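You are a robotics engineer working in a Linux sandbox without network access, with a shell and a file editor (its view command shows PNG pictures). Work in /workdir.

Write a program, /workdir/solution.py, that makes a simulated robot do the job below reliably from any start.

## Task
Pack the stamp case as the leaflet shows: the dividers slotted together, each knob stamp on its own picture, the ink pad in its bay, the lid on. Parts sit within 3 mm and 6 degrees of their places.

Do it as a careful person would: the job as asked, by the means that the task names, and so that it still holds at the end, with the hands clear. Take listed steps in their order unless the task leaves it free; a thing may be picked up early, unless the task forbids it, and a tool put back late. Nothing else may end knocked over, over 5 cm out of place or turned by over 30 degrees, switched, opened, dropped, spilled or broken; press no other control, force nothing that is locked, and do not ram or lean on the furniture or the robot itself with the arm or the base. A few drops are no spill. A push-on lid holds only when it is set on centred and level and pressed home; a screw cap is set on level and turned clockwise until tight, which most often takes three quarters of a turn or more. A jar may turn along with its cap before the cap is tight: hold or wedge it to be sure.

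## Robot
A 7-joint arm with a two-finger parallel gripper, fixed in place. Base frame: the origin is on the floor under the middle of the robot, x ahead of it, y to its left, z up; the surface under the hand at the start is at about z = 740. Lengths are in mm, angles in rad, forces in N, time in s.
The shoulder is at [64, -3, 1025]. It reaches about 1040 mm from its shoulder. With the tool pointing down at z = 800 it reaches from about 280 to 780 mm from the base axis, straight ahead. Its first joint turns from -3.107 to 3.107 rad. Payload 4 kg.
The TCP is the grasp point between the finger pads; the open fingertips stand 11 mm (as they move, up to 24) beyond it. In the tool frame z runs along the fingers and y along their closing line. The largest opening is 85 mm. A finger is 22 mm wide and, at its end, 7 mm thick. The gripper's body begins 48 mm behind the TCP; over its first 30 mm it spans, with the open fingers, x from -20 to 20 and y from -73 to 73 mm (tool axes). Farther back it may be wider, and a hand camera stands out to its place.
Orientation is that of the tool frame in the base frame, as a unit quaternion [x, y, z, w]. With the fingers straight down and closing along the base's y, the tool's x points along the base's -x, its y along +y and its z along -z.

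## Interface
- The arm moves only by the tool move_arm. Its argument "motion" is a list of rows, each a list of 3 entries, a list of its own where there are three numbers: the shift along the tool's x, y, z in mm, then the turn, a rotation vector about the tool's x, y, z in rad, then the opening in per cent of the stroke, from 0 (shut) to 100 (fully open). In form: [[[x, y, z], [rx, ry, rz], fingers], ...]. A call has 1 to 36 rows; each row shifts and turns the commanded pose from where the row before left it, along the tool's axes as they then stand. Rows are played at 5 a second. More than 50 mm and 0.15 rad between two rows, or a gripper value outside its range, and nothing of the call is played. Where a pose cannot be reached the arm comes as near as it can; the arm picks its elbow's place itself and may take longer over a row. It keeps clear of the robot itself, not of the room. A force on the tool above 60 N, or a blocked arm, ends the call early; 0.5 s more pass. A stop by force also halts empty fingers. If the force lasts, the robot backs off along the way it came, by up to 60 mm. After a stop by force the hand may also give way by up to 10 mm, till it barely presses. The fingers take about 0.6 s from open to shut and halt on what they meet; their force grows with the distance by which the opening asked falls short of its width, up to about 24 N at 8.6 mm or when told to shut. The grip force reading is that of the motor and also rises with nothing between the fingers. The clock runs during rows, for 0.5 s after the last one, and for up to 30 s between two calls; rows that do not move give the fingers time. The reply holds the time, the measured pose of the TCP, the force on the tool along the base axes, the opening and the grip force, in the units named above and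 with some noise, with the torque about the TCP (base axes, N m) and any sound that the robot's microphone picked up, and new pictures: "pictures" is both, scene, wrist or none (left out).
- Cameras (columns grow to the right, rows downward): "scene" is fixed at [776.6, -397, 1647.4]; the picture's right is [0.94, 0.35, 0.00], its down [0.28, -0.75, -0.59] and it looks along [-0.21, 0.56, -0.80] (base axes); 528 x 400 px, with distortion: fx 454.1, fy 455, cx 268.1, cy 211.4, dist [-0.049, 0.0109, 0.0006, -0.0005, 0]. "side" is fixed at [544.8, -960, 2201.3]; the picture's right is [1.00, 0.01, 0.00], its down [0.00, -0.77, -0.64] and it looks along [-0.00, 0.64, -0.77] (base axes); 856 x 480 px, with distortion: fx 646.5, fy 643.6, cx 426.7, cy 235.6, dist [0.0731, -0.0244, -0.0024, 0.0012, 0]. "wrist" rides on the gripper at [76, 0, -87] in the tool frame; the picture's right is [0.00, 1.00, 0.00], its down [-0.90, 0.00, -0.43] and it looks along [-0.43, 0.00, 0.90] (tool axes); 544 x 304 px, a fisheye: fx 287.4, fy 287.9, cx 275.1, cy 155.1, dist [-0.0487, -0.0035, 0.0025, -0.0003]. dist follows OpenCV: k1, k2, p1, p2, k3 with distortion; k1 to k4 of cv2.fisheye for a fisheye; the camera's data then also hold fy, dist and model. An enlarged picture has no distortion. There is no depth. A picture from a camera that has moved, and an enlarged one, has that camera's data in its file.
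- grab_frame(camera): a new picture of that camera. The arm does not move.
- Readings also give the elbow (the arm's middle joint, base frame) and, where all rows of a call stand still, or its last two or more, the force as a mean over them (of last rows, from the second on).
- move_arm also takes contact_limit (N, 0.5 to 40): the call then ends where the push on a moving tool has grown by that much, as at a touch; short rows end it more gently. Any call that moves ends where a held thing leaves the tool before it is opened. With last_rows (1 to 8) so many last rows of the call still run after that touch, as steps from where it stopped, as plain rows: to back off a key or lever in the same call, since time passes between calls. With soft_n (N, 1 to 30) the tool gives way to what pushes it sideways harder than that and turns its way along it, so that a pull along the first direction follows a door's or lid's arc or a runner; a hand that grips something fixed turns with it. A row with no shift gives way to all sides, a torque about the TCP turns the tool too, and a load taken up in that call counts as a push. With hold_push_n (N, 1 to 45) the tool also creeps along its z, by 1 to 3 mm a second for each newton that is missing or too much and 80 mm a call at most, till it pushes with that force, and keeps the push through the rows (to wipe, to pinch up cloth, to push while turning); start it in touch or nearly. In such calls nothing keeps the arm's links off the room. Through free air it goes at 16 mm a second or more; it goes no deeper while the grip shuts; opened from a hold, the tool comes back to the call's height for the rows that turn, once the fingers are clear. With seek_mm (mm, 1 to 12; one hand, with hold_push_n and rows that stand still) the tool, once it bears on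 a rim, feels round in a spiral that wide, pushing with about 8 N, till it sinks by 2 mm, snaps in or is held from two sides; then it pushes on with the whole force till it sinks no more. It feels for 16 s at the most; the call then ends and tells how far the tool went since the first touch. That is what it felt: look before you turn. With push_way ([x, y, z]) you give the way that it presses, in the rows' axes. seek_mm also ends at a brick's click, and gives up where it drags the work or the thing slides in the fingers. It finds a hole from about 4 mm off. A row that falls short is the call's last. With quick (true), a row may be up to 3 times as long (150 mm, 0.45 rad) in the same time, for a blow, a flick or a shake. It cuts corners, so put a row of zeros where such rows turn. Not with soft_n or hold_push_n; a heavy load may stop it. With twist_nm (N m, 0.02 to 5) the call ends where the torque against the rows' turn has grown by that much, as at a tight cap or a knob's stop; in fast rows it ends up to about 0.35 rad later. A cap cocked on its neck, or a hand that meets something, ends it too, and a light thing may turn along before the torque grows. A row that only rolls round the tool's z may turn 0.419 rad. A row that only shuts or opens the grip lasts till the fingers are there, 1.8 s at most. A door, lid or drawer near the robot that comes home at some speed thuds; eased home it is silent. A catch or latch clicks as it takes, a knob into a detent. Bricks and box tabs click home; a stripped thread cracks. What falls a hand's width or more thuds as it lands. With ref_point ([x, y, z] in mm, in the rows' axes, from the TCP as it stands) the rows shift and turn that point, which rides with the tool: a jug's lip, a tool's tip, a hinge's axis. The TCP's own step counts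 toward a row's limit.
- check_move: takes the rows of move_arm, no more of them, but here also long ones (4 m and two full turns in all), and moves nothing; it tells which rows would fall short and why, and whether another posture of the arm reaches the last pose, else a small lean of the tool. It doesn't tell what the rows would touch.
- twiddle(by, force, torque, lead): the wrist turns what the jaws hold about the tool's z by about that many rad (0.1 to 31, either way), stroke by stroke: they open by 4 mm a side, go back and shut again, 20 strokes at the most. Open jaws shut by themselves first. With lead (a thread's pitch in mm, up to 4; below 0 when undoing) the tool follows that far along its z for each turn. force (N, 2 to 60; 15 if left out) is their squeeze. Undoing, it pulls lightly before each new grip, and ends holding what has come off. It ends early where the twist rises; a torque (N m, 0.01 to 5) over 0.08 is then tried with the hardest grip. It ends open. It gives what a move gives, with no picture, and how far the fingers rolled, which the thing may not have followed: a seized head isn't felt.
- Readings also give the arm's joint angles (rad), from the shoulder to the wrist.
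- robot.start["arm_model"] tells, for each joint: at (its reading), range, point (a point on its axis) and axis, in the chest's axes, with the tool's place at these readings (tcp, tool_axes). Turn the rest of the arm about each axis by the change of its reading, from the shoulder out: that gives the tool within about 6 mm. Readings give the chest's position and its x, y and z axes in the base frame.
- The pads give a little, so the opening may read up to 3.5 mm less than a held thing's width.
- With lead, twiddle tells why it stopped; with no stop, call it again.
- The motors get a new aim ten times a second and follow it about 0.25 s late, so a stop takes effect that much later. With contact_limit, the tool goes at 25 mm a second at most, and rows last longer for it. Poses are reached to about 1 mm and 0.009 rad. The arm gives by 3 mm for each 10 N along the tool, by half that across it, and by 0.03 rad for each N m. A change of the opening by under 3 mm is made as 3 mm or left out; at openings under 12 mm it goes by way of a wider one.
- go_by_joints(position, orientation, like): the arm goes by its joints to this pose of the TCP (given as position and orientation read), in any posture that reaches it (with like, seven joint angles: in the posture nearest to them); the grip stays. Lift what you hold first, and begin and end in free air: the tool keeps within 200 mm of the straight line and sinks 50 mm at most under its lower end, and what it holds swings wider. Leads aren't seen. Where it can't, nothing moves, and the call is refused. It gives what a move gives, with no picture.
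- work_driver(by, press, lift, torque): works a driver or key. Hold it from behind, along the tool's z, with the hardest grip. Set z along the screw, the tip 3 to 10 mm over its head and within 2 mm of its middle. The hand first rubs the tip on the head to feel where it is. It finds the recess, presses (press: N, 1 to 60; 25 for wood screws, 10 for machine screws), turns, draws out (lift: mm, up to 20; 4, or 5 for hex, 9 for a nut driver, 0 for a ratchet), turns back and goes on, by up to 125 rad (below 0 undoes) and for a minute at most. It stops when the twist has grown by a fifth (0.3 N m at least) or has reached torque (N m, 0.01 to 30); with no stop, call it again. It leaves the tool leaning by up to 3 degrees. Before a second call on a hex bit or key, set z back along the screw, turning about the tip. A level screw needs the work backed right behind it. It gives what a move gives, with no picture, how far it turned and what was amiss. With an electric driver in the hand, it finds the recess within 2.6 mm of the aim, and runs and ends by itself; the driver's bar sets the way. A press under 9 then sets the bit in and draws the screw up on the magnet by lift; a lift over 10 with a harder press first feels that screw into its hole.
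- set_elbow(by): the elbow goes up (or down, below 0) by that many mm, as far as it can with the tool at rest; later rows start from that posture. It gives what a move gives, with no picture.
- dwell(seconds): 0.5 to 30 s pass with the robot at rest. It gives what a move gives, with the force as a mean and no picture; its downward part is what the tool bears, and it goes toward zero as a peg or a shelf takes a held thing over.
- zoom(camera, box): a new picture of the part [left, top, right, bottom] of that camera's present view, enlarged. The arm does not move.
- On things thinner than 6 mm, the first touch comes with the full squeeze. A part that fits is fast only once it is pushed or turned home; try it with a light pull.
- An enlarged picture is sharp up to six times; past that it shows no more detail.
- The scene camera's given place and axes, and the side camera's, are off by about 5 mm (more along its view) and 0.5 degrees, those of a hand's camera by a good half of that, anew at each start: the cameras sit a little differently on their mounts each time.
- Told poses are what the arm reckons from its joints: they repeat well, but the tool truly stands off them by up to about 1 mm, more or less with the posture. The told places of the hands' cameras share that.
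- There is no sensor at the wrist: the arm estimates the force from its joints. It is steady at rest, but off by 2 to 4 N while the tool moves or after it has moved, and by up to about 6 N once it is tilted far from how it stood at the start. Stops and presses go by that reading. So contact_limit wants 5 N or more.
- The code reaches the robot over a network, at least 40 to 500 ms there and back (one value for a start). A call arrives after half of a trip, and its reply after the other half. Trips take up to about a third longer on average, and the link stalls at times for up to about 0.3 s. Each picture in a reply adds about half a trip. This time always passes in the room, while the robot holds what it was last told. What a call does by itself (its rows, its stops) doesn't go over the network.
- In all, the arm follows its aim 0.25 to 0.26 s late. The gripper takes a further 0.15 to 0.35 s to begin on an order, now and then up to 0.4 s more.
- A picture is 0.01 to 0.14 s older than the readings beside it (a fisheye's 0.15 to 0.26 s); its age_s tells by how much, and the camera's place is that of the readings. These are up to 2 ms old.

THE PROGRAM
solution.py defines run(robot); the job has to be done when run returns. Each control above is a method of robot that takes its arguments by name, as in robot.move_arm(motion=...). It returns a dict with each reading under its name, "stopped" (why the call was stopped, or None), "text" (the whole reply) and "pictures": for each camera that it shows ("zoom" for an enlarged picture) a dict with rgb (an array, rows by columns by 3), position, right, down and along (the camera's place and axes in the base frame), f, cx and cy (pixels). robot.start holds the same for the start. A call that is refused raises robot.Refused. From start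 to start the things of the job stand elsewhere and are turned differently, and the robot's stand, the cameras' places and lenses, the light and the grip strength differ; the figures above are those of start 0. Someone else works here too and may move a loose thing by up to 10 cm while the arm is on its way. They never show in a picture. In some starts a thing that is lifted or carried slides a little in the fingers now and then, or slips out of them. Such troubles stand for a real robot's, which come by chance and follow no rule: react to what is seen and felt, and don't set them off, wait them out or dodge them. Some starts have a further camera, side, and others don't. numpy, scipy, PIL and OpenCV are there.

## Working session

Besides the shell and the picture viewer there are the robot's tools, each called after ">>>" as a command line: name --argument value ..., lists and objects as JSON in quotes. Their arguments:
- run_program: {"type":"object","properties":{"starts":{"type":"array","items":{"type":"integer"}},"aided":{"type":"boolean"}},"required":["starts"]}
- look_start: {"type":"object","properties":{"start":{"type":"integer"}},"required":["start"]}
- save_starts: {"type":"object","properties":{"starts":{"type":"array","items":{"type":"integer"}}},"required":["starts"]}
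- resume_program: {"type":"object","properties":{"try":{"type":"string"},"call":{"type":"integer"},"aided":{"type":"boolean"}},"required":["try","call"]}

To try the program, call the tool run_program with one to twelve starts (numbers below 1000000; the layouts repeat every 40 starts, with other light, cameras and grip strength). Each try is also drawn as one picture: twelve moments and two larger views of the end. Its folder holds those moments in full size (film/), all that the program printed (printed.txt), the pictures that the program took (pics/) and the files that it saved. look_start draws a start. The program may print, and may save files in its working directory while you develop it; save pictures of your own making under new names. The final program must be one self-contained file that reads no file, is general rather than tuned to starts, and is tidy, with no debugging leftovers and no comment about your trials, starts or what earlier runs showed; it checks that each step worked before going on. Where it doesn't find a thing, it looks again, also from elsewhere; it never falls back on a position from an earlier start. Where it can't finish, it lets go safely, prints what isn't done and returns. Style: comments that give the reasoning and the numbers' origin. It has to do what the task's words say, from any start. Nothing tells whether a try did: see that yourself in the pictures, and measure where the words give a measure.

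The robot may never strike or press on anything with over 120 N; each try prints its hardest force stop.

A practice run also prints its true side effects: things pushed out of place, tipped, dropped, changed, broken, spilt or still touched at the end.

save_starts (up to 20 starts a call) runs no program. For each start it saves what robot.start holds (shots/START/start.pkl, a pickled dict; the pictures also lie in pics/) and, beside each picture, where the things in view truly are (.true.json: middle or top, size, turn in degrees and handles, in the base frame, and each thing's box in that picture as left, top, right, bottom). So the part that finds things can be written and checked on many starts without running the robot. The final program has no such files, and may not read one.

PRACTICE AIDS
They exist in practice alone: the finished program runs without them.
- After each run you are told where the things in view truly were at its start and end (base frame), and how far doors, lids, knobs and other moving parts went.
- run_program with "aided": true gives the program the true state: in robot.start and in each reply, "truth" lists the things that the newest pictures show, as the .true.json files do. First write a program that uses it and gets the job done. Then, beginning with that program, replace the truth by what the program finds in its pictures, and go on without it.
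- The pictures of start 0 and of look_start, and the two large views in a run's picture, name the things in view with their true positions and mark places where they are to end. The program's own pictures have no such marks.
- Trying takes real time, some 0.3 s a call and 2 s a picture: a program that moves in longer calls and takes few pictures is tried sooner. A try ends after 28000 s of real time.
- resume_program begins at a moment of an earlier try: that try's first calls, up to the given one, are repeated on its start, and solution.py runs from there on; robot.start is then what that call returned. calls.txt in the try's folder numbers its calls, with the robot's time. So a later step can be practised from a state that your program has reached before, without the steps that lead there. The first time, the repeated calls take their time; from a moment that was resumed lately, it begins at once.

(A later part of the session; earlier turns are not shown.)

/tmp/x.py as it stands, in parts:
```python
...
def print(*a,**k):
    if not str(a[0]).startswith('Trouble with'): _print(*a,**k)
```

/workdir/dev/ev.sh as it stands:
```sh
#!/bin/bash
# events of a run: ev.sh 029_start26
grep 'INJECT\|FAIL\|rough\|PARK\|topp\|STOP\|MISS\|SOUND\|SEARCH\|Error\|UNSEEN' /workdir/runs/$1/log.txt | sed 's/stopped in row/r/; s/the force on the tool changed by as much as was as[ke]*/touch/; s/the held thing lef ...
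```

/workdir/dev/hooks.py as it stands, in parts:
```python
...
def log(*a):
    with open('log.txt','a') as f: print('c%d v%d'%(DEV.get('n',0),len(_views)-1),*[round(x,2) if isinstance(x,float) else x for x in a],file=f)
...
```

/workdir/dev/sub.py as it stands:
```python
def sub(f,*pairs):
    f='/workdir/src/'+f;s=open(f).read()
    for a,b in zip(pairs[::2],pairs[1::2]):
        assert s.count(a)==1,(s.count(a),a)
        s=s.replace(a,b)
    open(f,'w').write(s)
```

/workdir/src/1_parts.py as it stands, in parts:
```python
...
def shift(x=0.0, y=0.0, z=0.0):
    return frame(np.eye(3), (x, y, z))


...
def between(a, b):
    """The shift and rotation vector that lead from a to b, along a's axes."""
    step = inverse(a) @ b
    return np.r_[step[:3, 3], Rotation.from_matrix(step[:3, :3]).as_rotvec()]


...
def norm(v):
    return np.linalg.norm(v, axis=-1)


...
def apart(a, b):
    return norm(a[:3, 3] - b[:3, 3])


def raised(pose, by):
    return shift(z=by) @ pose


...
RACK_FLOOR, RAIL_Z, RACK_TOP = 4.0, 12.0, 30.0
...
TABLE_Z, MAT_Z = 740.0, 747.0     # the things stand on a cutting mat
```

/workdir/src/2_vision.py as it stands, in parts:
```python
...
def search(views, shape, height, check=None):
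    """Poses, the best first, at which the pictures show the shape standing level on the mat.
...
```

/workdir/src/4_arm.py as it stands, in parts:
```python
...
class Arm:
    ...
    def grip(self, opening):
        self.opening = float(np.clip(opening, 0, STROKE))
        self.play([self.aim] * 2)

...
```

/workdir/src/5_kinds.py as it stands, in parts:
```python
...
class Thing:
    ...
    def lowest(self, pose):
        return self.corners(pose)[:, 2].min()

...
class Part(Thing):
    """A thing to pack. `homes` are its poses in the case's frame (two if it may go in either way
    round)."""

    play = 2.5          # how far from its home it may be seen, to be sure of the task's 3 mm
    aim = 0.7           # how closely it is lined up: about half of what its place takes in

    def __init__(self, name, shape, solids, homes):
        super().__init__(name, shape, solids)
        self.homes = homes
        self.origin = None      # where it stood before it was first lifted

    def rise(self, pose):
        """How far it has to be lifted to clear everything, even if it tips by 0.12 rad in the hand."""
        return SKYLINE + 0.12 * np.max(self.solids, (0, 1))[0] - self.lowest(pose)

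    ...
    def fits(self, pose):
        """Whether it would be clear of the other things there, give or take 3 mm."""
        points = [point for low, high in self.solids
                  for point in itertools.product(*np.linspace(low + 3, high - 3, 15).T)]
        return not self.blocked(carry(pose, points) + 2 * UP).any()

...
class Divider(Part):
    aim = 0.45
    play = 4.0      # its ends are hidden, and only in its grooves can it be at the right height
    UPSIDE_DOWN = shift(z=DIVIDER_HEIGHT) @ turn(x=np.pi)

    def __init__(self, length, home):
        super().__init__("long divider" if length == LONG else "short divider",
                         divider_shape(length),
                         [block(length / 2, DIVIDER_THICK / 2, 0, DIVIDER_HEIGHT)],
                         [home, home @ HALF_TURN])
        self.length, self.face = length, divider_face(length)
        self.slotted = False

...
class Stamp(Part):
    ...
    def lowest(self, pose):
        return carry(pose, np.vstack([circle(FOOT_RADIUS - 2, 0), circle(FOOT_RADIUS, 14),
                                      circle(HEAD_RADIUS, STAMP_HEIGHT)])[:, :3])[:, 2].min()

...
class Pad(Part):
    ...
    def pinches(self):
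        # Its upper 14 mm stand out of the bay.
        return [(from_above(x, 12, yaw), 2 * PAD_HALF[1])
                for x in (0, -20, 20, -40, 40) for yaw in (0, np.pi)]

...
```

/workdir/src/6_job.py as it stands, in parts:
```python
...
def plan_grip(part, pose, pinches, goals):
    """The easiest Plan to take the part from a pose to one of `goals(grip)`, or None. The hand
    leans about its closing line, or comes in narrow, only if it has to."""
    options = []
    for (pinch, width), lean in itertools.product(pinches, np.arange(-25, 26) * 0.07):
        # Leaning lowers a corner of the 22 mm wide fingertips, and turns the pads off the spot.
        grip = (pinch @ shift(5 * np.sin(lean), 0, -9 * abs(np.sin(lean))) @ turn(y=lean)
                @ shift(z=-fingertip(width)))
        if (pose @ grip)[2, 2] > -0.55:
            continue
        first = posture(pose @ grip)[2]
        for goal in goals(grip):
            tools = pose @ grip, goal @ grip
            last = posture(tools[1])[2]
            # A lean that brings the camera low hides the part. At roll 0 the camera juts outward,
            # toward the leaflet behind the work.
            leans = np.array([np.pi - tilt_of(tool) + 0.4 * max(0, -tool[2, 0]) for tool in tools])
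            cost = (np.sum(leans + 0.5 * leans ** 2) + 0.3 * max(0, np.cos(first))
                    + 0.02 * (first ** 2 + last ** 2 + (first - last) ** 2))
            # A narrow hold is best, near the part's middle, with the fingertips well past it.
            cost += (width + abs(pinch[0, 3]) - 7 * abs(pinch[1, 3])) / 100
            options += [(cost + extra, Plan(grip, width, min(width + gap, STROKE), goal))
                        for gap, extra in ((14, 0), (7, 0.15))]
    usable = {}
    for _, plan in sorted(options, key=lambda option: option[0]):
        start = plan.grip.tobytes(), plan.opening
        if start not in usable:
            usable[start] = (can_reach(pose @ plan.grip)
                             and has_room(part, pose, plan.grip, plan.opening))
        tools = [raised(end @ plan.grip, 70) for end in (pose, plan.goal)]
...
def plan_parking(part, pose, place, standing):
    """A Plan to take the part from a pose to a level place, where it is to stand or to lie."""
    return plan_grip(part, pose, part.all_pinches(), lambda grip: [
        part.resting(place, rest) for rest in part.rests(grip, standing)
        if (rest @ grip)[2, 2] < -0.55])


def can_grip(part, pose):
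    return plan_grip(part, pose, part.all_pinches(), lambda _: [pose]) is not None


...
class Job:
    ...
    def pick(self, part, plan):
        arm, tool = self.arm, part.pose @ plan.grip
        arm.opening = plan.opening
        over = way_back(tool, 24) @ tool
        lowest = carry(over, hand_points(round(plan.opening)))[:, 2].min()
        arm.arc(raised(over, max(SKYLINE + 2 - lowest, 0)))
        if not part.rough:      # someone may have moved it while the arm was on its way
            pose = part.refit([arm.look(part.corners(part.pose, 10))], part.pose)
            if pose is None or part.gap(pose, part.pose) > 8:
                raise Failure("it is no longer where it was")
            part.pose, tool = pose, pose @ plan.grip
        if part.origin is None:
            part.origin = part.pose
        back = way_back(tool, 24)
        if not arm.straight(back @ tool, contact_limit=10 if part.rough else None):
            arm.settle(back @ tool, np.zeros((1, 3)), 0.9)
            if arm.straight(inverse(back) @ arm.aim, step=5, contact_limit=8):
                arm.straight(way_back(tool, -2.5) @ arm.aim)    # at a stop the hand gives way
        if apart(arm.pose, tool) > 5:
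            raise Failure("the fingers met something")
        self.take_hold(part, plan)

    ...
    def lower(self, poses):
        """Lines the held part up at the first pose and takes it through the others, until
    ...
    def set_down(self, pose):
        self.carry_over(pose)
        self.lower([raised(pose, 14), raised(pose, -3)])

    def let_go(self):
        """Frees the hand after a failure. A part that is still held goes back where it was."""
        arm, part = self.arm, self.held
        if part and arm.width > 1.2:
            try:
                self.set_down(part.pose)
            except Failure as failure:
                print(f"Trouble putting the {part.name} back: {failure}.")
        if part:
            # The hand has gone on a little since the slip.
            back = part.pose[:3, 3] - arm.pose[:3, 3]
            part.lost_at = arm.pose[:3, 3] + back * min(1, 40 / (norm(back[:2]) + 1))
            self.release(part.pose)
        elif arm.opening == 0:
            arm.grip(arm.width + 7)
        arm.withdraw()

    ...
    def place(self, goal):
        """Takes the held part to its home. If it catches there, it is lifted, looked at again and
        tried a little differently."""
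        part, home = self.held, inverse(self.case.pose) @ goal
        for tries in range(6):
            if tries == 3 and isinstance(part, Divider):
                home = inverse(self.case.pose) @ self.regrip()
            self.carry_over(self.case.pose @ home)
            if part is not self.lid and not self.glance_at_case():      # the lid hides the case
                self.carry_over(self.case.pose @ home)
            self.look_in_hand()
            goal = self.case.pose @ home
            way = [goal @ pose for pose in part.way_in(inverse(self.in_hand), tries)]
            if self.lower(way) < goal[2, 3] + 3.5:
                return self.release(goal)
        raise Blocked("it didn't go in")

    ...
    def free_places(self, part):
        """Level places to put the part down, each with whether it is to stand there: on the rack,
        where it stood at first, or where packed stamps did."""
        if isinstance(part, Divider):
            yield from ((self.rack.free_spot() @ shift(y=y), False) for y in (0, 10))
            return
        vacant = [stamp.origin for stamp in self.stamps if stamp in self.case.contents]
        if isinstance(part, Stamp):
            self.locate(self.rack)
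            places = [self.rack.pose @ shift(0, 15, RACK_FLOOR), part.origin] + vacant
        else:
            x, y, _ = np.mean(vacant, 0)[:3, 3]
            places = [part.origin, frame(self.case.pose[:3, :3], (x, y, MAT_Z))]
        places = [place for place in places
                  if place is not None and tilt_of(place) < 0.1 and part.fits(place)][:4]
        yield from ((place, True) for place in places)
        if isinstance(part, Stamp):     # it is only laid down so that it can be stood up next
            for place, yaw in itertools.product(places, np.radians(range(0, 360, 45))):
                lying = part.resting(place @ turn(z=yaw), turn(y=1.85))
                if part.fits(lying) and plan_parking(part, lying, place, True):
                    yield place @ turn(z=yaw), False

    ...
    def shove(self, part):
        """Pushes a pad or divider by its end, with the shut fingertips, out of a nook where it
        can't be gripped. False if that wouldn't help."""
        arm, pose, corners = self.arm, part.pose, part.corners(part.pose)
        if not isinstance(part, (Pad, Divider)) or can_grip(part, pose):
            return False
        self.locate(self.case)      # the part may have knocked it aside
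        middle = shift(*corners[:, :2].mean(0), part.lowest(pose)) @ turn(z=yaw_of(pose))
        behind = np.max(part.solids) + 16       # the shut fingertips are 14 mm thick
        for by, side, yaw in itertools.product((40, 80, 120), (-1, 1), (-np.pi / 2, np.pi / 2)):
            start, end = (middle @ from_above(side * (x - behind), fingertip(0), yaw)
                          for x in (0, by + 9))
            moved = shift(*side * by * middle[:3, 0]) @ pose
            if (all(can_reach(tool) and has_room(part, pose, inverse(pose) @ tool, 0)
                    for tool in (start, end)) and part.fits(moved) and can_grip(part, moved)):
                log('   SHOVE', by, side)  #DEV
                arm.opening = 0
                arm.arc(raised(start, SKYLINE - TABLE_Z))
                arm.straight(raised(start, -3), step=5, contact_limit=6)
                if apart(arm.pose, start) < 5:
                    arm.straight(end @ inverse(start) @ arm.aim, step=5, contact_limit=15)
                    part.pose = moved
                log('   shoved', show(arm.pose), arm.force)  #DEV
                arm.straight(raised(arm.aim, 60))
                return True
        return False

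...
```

>>> run_program --starts '[26,31,33]'

```text
start 26: the program ran to its end; ended at 1940 s after 1060 calls; force stops 0; side effects: none; picture: runs/037_start26/film.png
truly, at the start (base frame, mm): stamp case middle [558.0, 330.0, 762.0], turned -45.0 degrees; long divider middle [679.0, 42.0, 764.0], turned -45.0 degrees; long divider middle [702.0, 65.0, 764.0], turned -45.0 degrees; short divider middle [609.0, -28.0, 764.0], turned -45.0 degrees; short divider middle [632.0, -5.0, 764.0], turned -45.0 degrees; short divider middle [656.0, 19.0, 764.0], turned -45.0 degrees; sun knob stamp middle [174.0, 571.0, 770.0], turned 139.0 degrees; cloud knob stamp middle [307.0, 362.0, 772.0], turned -46.0 degrees; raindrop knob stamp middle [223.0, 478.0, 772.0], turned -31.0 degrees; lightning knob stamp middle [331.0, 466.0, 772.0], turned -62.0 degrees; clover knob stamp middle [418.0, 554.0, 772.0], turned -25.0 degrees; apple knob stamp middle [382.0, 415.0, 772.0], turned -35.0 degrees; spruce knob stamp middle [265.0, 414.0, 772.0], turned -38.0 degrees; blossom knob stamp middle [352.0, 599.0, 772.0], turned 14.0 degrees; note knob stamp middle [285.0, 646.0, 772.0], turned -90.0 degrees; diamond knob stamp middle [292.0, 540.0, 772.0], turned -24.0 degrees
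truly, at the end (base frame, mm): stamp case middle [558.0, 332.0, 762.0], turned -45.0 degrees; long divider middle [523.0, 335.0, 765.0], turned -45.0 degrees; long divider middle [556.0, 367.0, 765.0], turned -45.0 degrees; short divider middle [572.0, 318.0, 765.0], turned -135.0 degrees; short divider middle [540.0, 351.0, 765.0], turned -135.0 degrees; short divider middle [507.0, 384.0, 765.0], turned -135.0 degrees; sun knob stamp middle [524.0, 433.0, 777.0], turned -45.0 degrees; cloud knob stamp middle [556.0, 400.0, 777.0], turned -45.0 degrees; raindrop knob stamp middle [589.0, 367.0, 777.0], turned -45.0 degrees; lightning knob stamp middle [621.0, 333.0, 777.0], turned -45.0 degrees; clover knob stamp middle [491.0, 400.0, 777.0], turned -45.0 degrees; apple knob stamp middle [523.0, 367.0, 777.0], turned -45.0 degrees; spruce knob stamp middle [555.0, 335.0, 777.0], turned -45.0 degrees; blossom knob stamp middle [588.0, 302.0, 777.0], turned 98.0 degrees; note knob stamp middle [458.0, 367.0, 777.0], turned -45.0 degrees; diamond knob stamp middle [490.0, 335.0, 777.0], turned -45.0 degrees
missing []

start 31: the program ran to its end; ended at 2389 s after 1215 calls; force stops 0; side effects: none; picture: runs/037_start31/film.png
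truly, at the start (base frame, mm): stamp case middle [569.0, 308.0, 762.0], turned -45.0 degrees; long divider middle [692.0, 20.0, 764.0], turned -45.0 degrees; long divider middle [715.0, 43.0, 764.0], turned -45.0 degrees; short divider middle [622.0, -50.0, 764.0], turned -45.0 degrees; short divider middle [645.0, -27.0, 764.0], turned -45.0 degrees; short divider middle [668.0, -4.0, 764.0], turned -45.0 degrees; sun knob stamp middle [364.0, 665.0, 772.0], turned 150.0 degrees; cloud knob stamp middle [340.0, 339.0, 772.0], turned -67.0 degrees; raindrop knob stamp middle [238.0, 441.0, 772.0], turned -61.0 degrees; lightning knob stamp middle [404.0, 597.0, 772.0], turned 167.0 degrees; clover knob stamp middle [407.0, 293.0, 772.0], turned 93.0 degrees; apple knob stamp middle [393.0, 392.0, 772.0], turned -35.0 degrees; spruce knob stamp middle [289.0, 390.0, 772.0], turned -64.0 degrees; blossom knob stamp middle [344.0, 547.0, 772.0], turned -51.0 degrees; note knob stamp middle [241.0, 540.0, 772.0], turned -90.0 degrees; diamond knob stamp middle [450.0, 531.0, 772.0], turned -25.0 degrees
truly, at the end (base frame, mm): stamp case middle [584.0, 336.0, 762.0], turned -35.0 degrees; long divider middle [548.0, 332.0, 765.0], turned -35.0 degrees; long divider middle [575.0, 370.0, 765.0], turned -35.0 degrees; short divider middle [599.0, 324.0, 765.0], turned -125.0 degrees; short divider middle [562.0, 351.0, 765.0], turned -125.0 degrees; short divider middle [523.0, 378.0, 765.0], turned -125.0 degrees; sun knob stamp middle [531.0, 429.0, 777.0], turned -35.0 degrees; cloud knob stamp middle [569.0, 402.0, 777.0], turned -35.0 degrees; raindrop knob stamp middle [606.0, 375.0, 777.0], turned -35.0 degrees; lightning knob stamp middle [645.0, 349.0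, 777.0], turned -35.0 degrees; clover knob stamp middle [505.0, 391.0, 777.0], turned -36.0 degrees; apple knob stamp middle [544.0, 364.0, 777.0], turned -35.0 degrees; spruce knob stamp middle [581.0, 338.0, 777.0], turned -36.0 degrees; blossom knob stamp middle [617.0, 311.0, 777.0], turned -107.0 degrees; note knob stamp middle [478.0, 353.0, 777.0], turned -33.0 degrees; diamond knob stamp middle [516.0, 327.0, 777.0], turned -35.0 degrees
missing []

start 33: the program ran to its end; ended at 1725 s after 910 calls; force stops 0; side effects: none; picture: runs/037_start33/film.png
truly, at the start (base frame, mm): stamp case middle [614.0, 268.0, 762.0], turned -44.0 degrees; long divider middle [739.0, -19.0, 764.0], turned -44.0 degrees; long divider middle [762.0, 5.0, 764.0], turned -44.0 degrees; short divider middle [669.0, -90.0, 764.0], turned -44.0 degrees; short divider middle [692.0, -66.0, 764.0], turned -44.0 degrees; short divider middle [715.0, -43.0, 764.0], turned -44.0 degrees; sun knob stamp middle [206.0, 347.0, 772.0], turned -104.0 degrees; cloud knob stamp middle [393.0, 280.0, 772.0], turned 149.0 degrees; raindrop knob stamp middle [256.0, 440.0, 772.0], turned 25.0 degrees; lightning knob stamp middle [355.0, 340.0, 772.0], turned 79.0 degrees; clover knob stamp middle [490.0, 433.0, 772.0], turned -103.0 degrees; apple knob stamp middle [438.0, 563.0, 772.0], turned -26.0 degrees; spruce knob stamp middle [534.0, 493.0, 772.0], turned 33.0 degrees; blossom knob stamp middle [381.0, 533.0, 772.0], turned 33.0 degrees; note knob stamp middle [324.0, 584.0, 772.0], turned 132.0 degrees; diamond knob stamp middle [323.0, 480.0, 772.0], turned 87.0 degrees
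truly, at the end (base frame, mm): stamp case middle [615.0, 270.0, 762.0], turned -45.0 degrees; long divider middle [579.0, 272.0, 765.0], turned -45.0 degrees; long divider middle [612.0, 305.0, 765.0], turned -45.0 degrees; short divider middle [628.0, 257.0, 765.0], turned -135.0 degrees; short divider middle [596.0, 289.0, 765.0], turned -135.0 degrees; short divider middle [562.0, 321.0, 765.0], turned -135.0 degrees; sun knob stamp middle [578.0, 370.0, 777.0], turned -45.0 degrees; cloud knob stamp middle [611.0, 338.0, 777.0], turned -45.0 degrees; raindrop knob stamp middle [644.0, 304.0, 777.0], turned -45.0 degrees; lightning knob stamp middle [677.0, 273.0, 777.0], turned -45.0 degrees; clover knob stamp middle [546.0, 337.0, 777.0], turned -46.0 degrees; apple knob stamp middle [578.0, 305.0, 777.0], turned -45.0 degrees; spruce knob stamp middle [612.0, 272.0, 777.0], turned -44.0 degrees; blossom knob stamp middle [645.0, 240.0, 777.0], turned 172.0 degrees; note knob stamp middle [514.0, 306.0, 777.0], turned -44.0 degrees; diamond knob stamp middle [546.0, 273.0, 777.0], turned -47.0 degrees
Trouble putting the ink pad back: it slipped out of the fingers.
missing []
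```

```bash
cd /workdir && for s in 26 31 33; do echo "== $s"; dev/ev.sh 037_start$s | grep -v SEARCH | head -34; done
```

```text
== 26
c310 v105 INJECT raindrop stamp 11 [508.2 417.4 874.2 | yaw -27.7 tilt 179.6]
c328 v113 rough 7.67 [387.7 470.9 765.8 | yaw -45.0 tilt 101.9]
c334 v115 PARK False [666.4 28.7 773.3 | yaw -124.6 tilt 100.3]
c351 v117 rough 7.78 [666.3 29.5 770.6 | yaw -127.7 tilt 102.5]
c355 v119 PARK False [666.4 28.7 773.1 | yaw 179.0 tilt 100.3]
c370 v121 rough 8.02 [666.7 30.4 770.1 | yaw -179.1 tilt 100.6]
c374 v123 PARK False [666.5 28.8 773.7 | yaw 179.0 tilt 100.3]
c392 v125 rough 8.07 [667.9 29.1 768.1 | yaw 179.4 tilt 99.5]
c396 v127 PARK False [666.3 29.2 773.2 | yaw 178.8 tilt 100.3]
c412 v129 rough 7.94 [666.6 28.7 771.7 | yaw 177.9 tilt 101.0]
c416 v131 PARK True [666.4 29.2 757.3 | yaw 134.7 tilt 20.1]
c443 v134 INJECT lightning stamp 12 [601.9 344.6 871.1 | yaw -16.0 tilt 179.6]
c474 v147 rough 6.61 [580.2 365.9 769.0 | yaw -0.8 tilt 59.5]
c479 v150 PARK True [330.6 466.1 754.2 | yaw -152.6 tilt 20.1]
c520 v158 FAIL clover stamp it is no longer where it was
c615 v187 INJECT blossom stamp 18 [583.7 294.7 872.7 | yaw 59.7 tilt 179.6]
c638 v197 rough 6.44 [586.4 303.5 766.2 | yaw 19.4 tilt 55.1]
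c643 v200 PARK True [351.5 599.9 754.2 | yaw -176.6 tilt 20.1]
c749 v226 INJECT arrow stamp 16 [510.0 310.9 874.0 | yaw 88.1 tilt 179.7]
c766 v234 rough 6.7 [431.9 229.1 775.2 | yaw -150.9 tilt 106.5]
c770 v236 PARK False [141.8 441.1 770.2 | yaw -166.7 tilt 100.3]
c789 v238 rough 8.19 [131.5 439.3 772.7 | yaw -162.9 tilt 112.9]
c793 v240 PARK True [141.8 441.1 754.2 | yaw -32.6 tilt 20.1]
c864 v255 INJECT ink pad 8 [582.1 227.5 855.0 | yaw 75.0 tilt 179.7]
c960 v300 INJECT lid 14 [578.0 319.7 899.5 | yaw 131.7 tilt 151.9]
c978 v308 PARK True [875.7 184.8 748.2 | yaw 34.8 tilt 0.1]
c1053 v340 STOP r 18: touch [565.6 325.7 839.3 | yaw 134.8 tilt 152.0] [-0.9 1.8 1.7] 14.0
== 31
c128 v44 STOP r 18: touch [548.1 360.4 784.0 | yaw 135.3 tilt 179.2] [-2.4 -0.9 0.8] 2.3
c139 v46 STOP r 18: touch [548.3 360.1 783.9 | yaw 135.3 tilt 179.3] [-0.5 -1.3 1.4] 2.3
c150 v46 STOP r 7: touch [691.6 53.4 790.9 | yaw 135.0 tilt 179.1] [-1. -0.6 1.8] 2.3
c289 v88 STOP r 13: touch [581.5 296.3 806.5 | yaw 45.0 tilt 179.7] [-0.7 -1. -0.4] 2.3
c354 v109 in hand cloud stamp 24.8 UNSEEN
c372 v113 INJECT raindrop stamp 12 [536.4 378.9 872.5 | yaw -17.4 tilt 179.3]
c464 v141 INJECT apple stamp 6 [524.4 351.5 873.8 | yaw -45.3 tilt 179.8]
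c530 v163 INJECT spruce stamp 3 [378.4 382.4 872.7 | yaw -27.3 tilt 179.7]
c552 v173 rough 8.17 [323.5 362.6 767.1 | yaw 57.5 tilt 100.1]
c557 v175 PARK True [677.8 8.4 756.7 | yaw 135.9 tilt 20.1]
c560 v175 STOP r 5: touch [306.0 315.6 777.4 | yaw -119.9 tilt 151.8] [-1.1 -2.4 1.5] 38.3
c603 v183 INJECT blossom stamp 26 [559.1 340.7 872.2 | yaw -7.9 tilt 179.9]
c622 v191 rough 7.6 [533.4 376.9 796.5 | yaw -38.5 tilt 102.0]
c647 v202 PARK True [678.0 8.3 751.1 | yaw -45.0 tilt 0.0]
c668 v205 rough 7.84 [531.4 376.3 790.7 | yaw 132.0 tilt 100.1]
c679 v210 PARK True [405.4 293.4 753.4 | yaw -177.9 tilt 20.1]
c699 v213 rough 7.81 [539.3 379.0 796.2 | yaw 136.2 tilt 101.4]
c715 v221 PARK True [391.8 392.2 747.4 | yaw 9.8 tilt 0.2]
c734 v224 rough 7.59 [539.0 378.9 796.2 | yaw 139.4 tilt 100.5]
c739 v226 PARK False [343.1 546.4 769.3 | yaw 108.6 tilt 100.1]
c758 v228 rough 7.49 [339.3 549.0 769.6 | yaw 123.8 tilt 102.8]
c763 v230 PARK True [343.1 546.4 753.2 | yaw -14.6 tilt 19.9]
c969 v282 INJECT ink pad 19 [625.2 237.6 856.7 | yaw 45.3 tilt 179.6]
c1110 v343 INJECT lid 11 [588.0 334.9 898.3 | yaw -36.0 tilt 160.3]
c1128 v351 PARK True [808.5 131.8 747.5 | yaw -44.9 tilt 0.3]
c1209 v386 STOP r 17: touch [577.9 338.4 837.2 | yaw -35.4 tilt 160.3] [-1.8 -1.1 -1.4] 13.9
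== 33
c157 v60 STOP r 6: LEFT [715.9 -42.6 837.6 | yaw 135.3 tilt 179.8] [-1.5 -0.5 -0.8] 0.0
c287 v102 INJECT cloud stamp 8 [448.4 298.8 873.1 | yaw -17.2 tilt 179.8]
c337 v117 INJECT raindrop stamp 4 [338.5 438.0 871.3 | yaw 145.1 tilt 179.7]
c394 v131 INJECT clover stamp 6 [534.7 343.5 874.8 | yaw 10.3 tilt 179.7]
c426 v145 rough 8.08 [518.7 373.2 767.3 | yaw -41.9 tilt 101.3]
c431 v148 PARK True [726.9 -32.5 758.2 | yaw -135.4 tilt 20.1]
c434 v148 STOP r 5: touch [484.4 416.5 776.6 | yaw -34.4 tilt 132.7] [-0.6 1.4 2. ] 38.5
c435 v148 FAIL clover stamp the fingers met something
c440 v150 rough 8.17 [519.0 373.6 768.5 | yaw 134.6 tilt 101.0]
c446 v153 PARK True [726.9 -32.4 758.0 | yaw -135.4 tilt 20.1]
c450 v153 FAIL clover stamp the fingers met something
c455 v155 rough 8.13 [518.8 373.5 768.1 | yaw 134.8 tilt 101.4]
c461 v158 PARK True [726.8 -32.3 758.4 | yaw -135.5 tilt 20.1]
c465 v158 FAIL clover stamp the fingers met something
c470 v160 rough 8.16 [519.5 373.3 769.1 | yaw 134.8 tilt 101.7]
c475 v163 PARK True [726.7 -32.3 758.3 | yaw 179.6 tilt 20.1]
c479 v163 STOP r 5: touch [484.9 415.2 776.8 | yaw -35.6 tilt 136.1] [-0.6 1.7 2. ] 38.9
c662 v207 INJECT arrow stamp 12 [394.6 385.0 875.4 | yaw -2.8 tilt 172.0]
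c681 v215 rough 7.62 [351.8 380.7 767.9 | yaw 127.6 tilt 102.0]
c686 v217 PARK True [727.0 -32.3 758.2 | yaw 90.5 tilt 20.1]
c732 v226 STOP r 7: LEFT [528.4 133.4 856.4 | yaw -4.2 tilt 179.4] [-0.5 0.7 -0.2] 14.1
c734 v226 INJECT ink pad 0 [517.8 134.4 856.4 | yaw -3.7 tilt 179.5]
c813 v264 INJECT lid 17 [610.1 279.9 897.5 | yaw -43.7 tilt 140.2]
c832 v272 PARK True [951.9 75.5 754.7 | yaw 2.1 tilt 2.6]
c903 v304 STOP r 18: touch [608.2 277.3 837.5 | yaw -45.1 tilt 139.7] [-2.2 0. 0.8] 14.1
```

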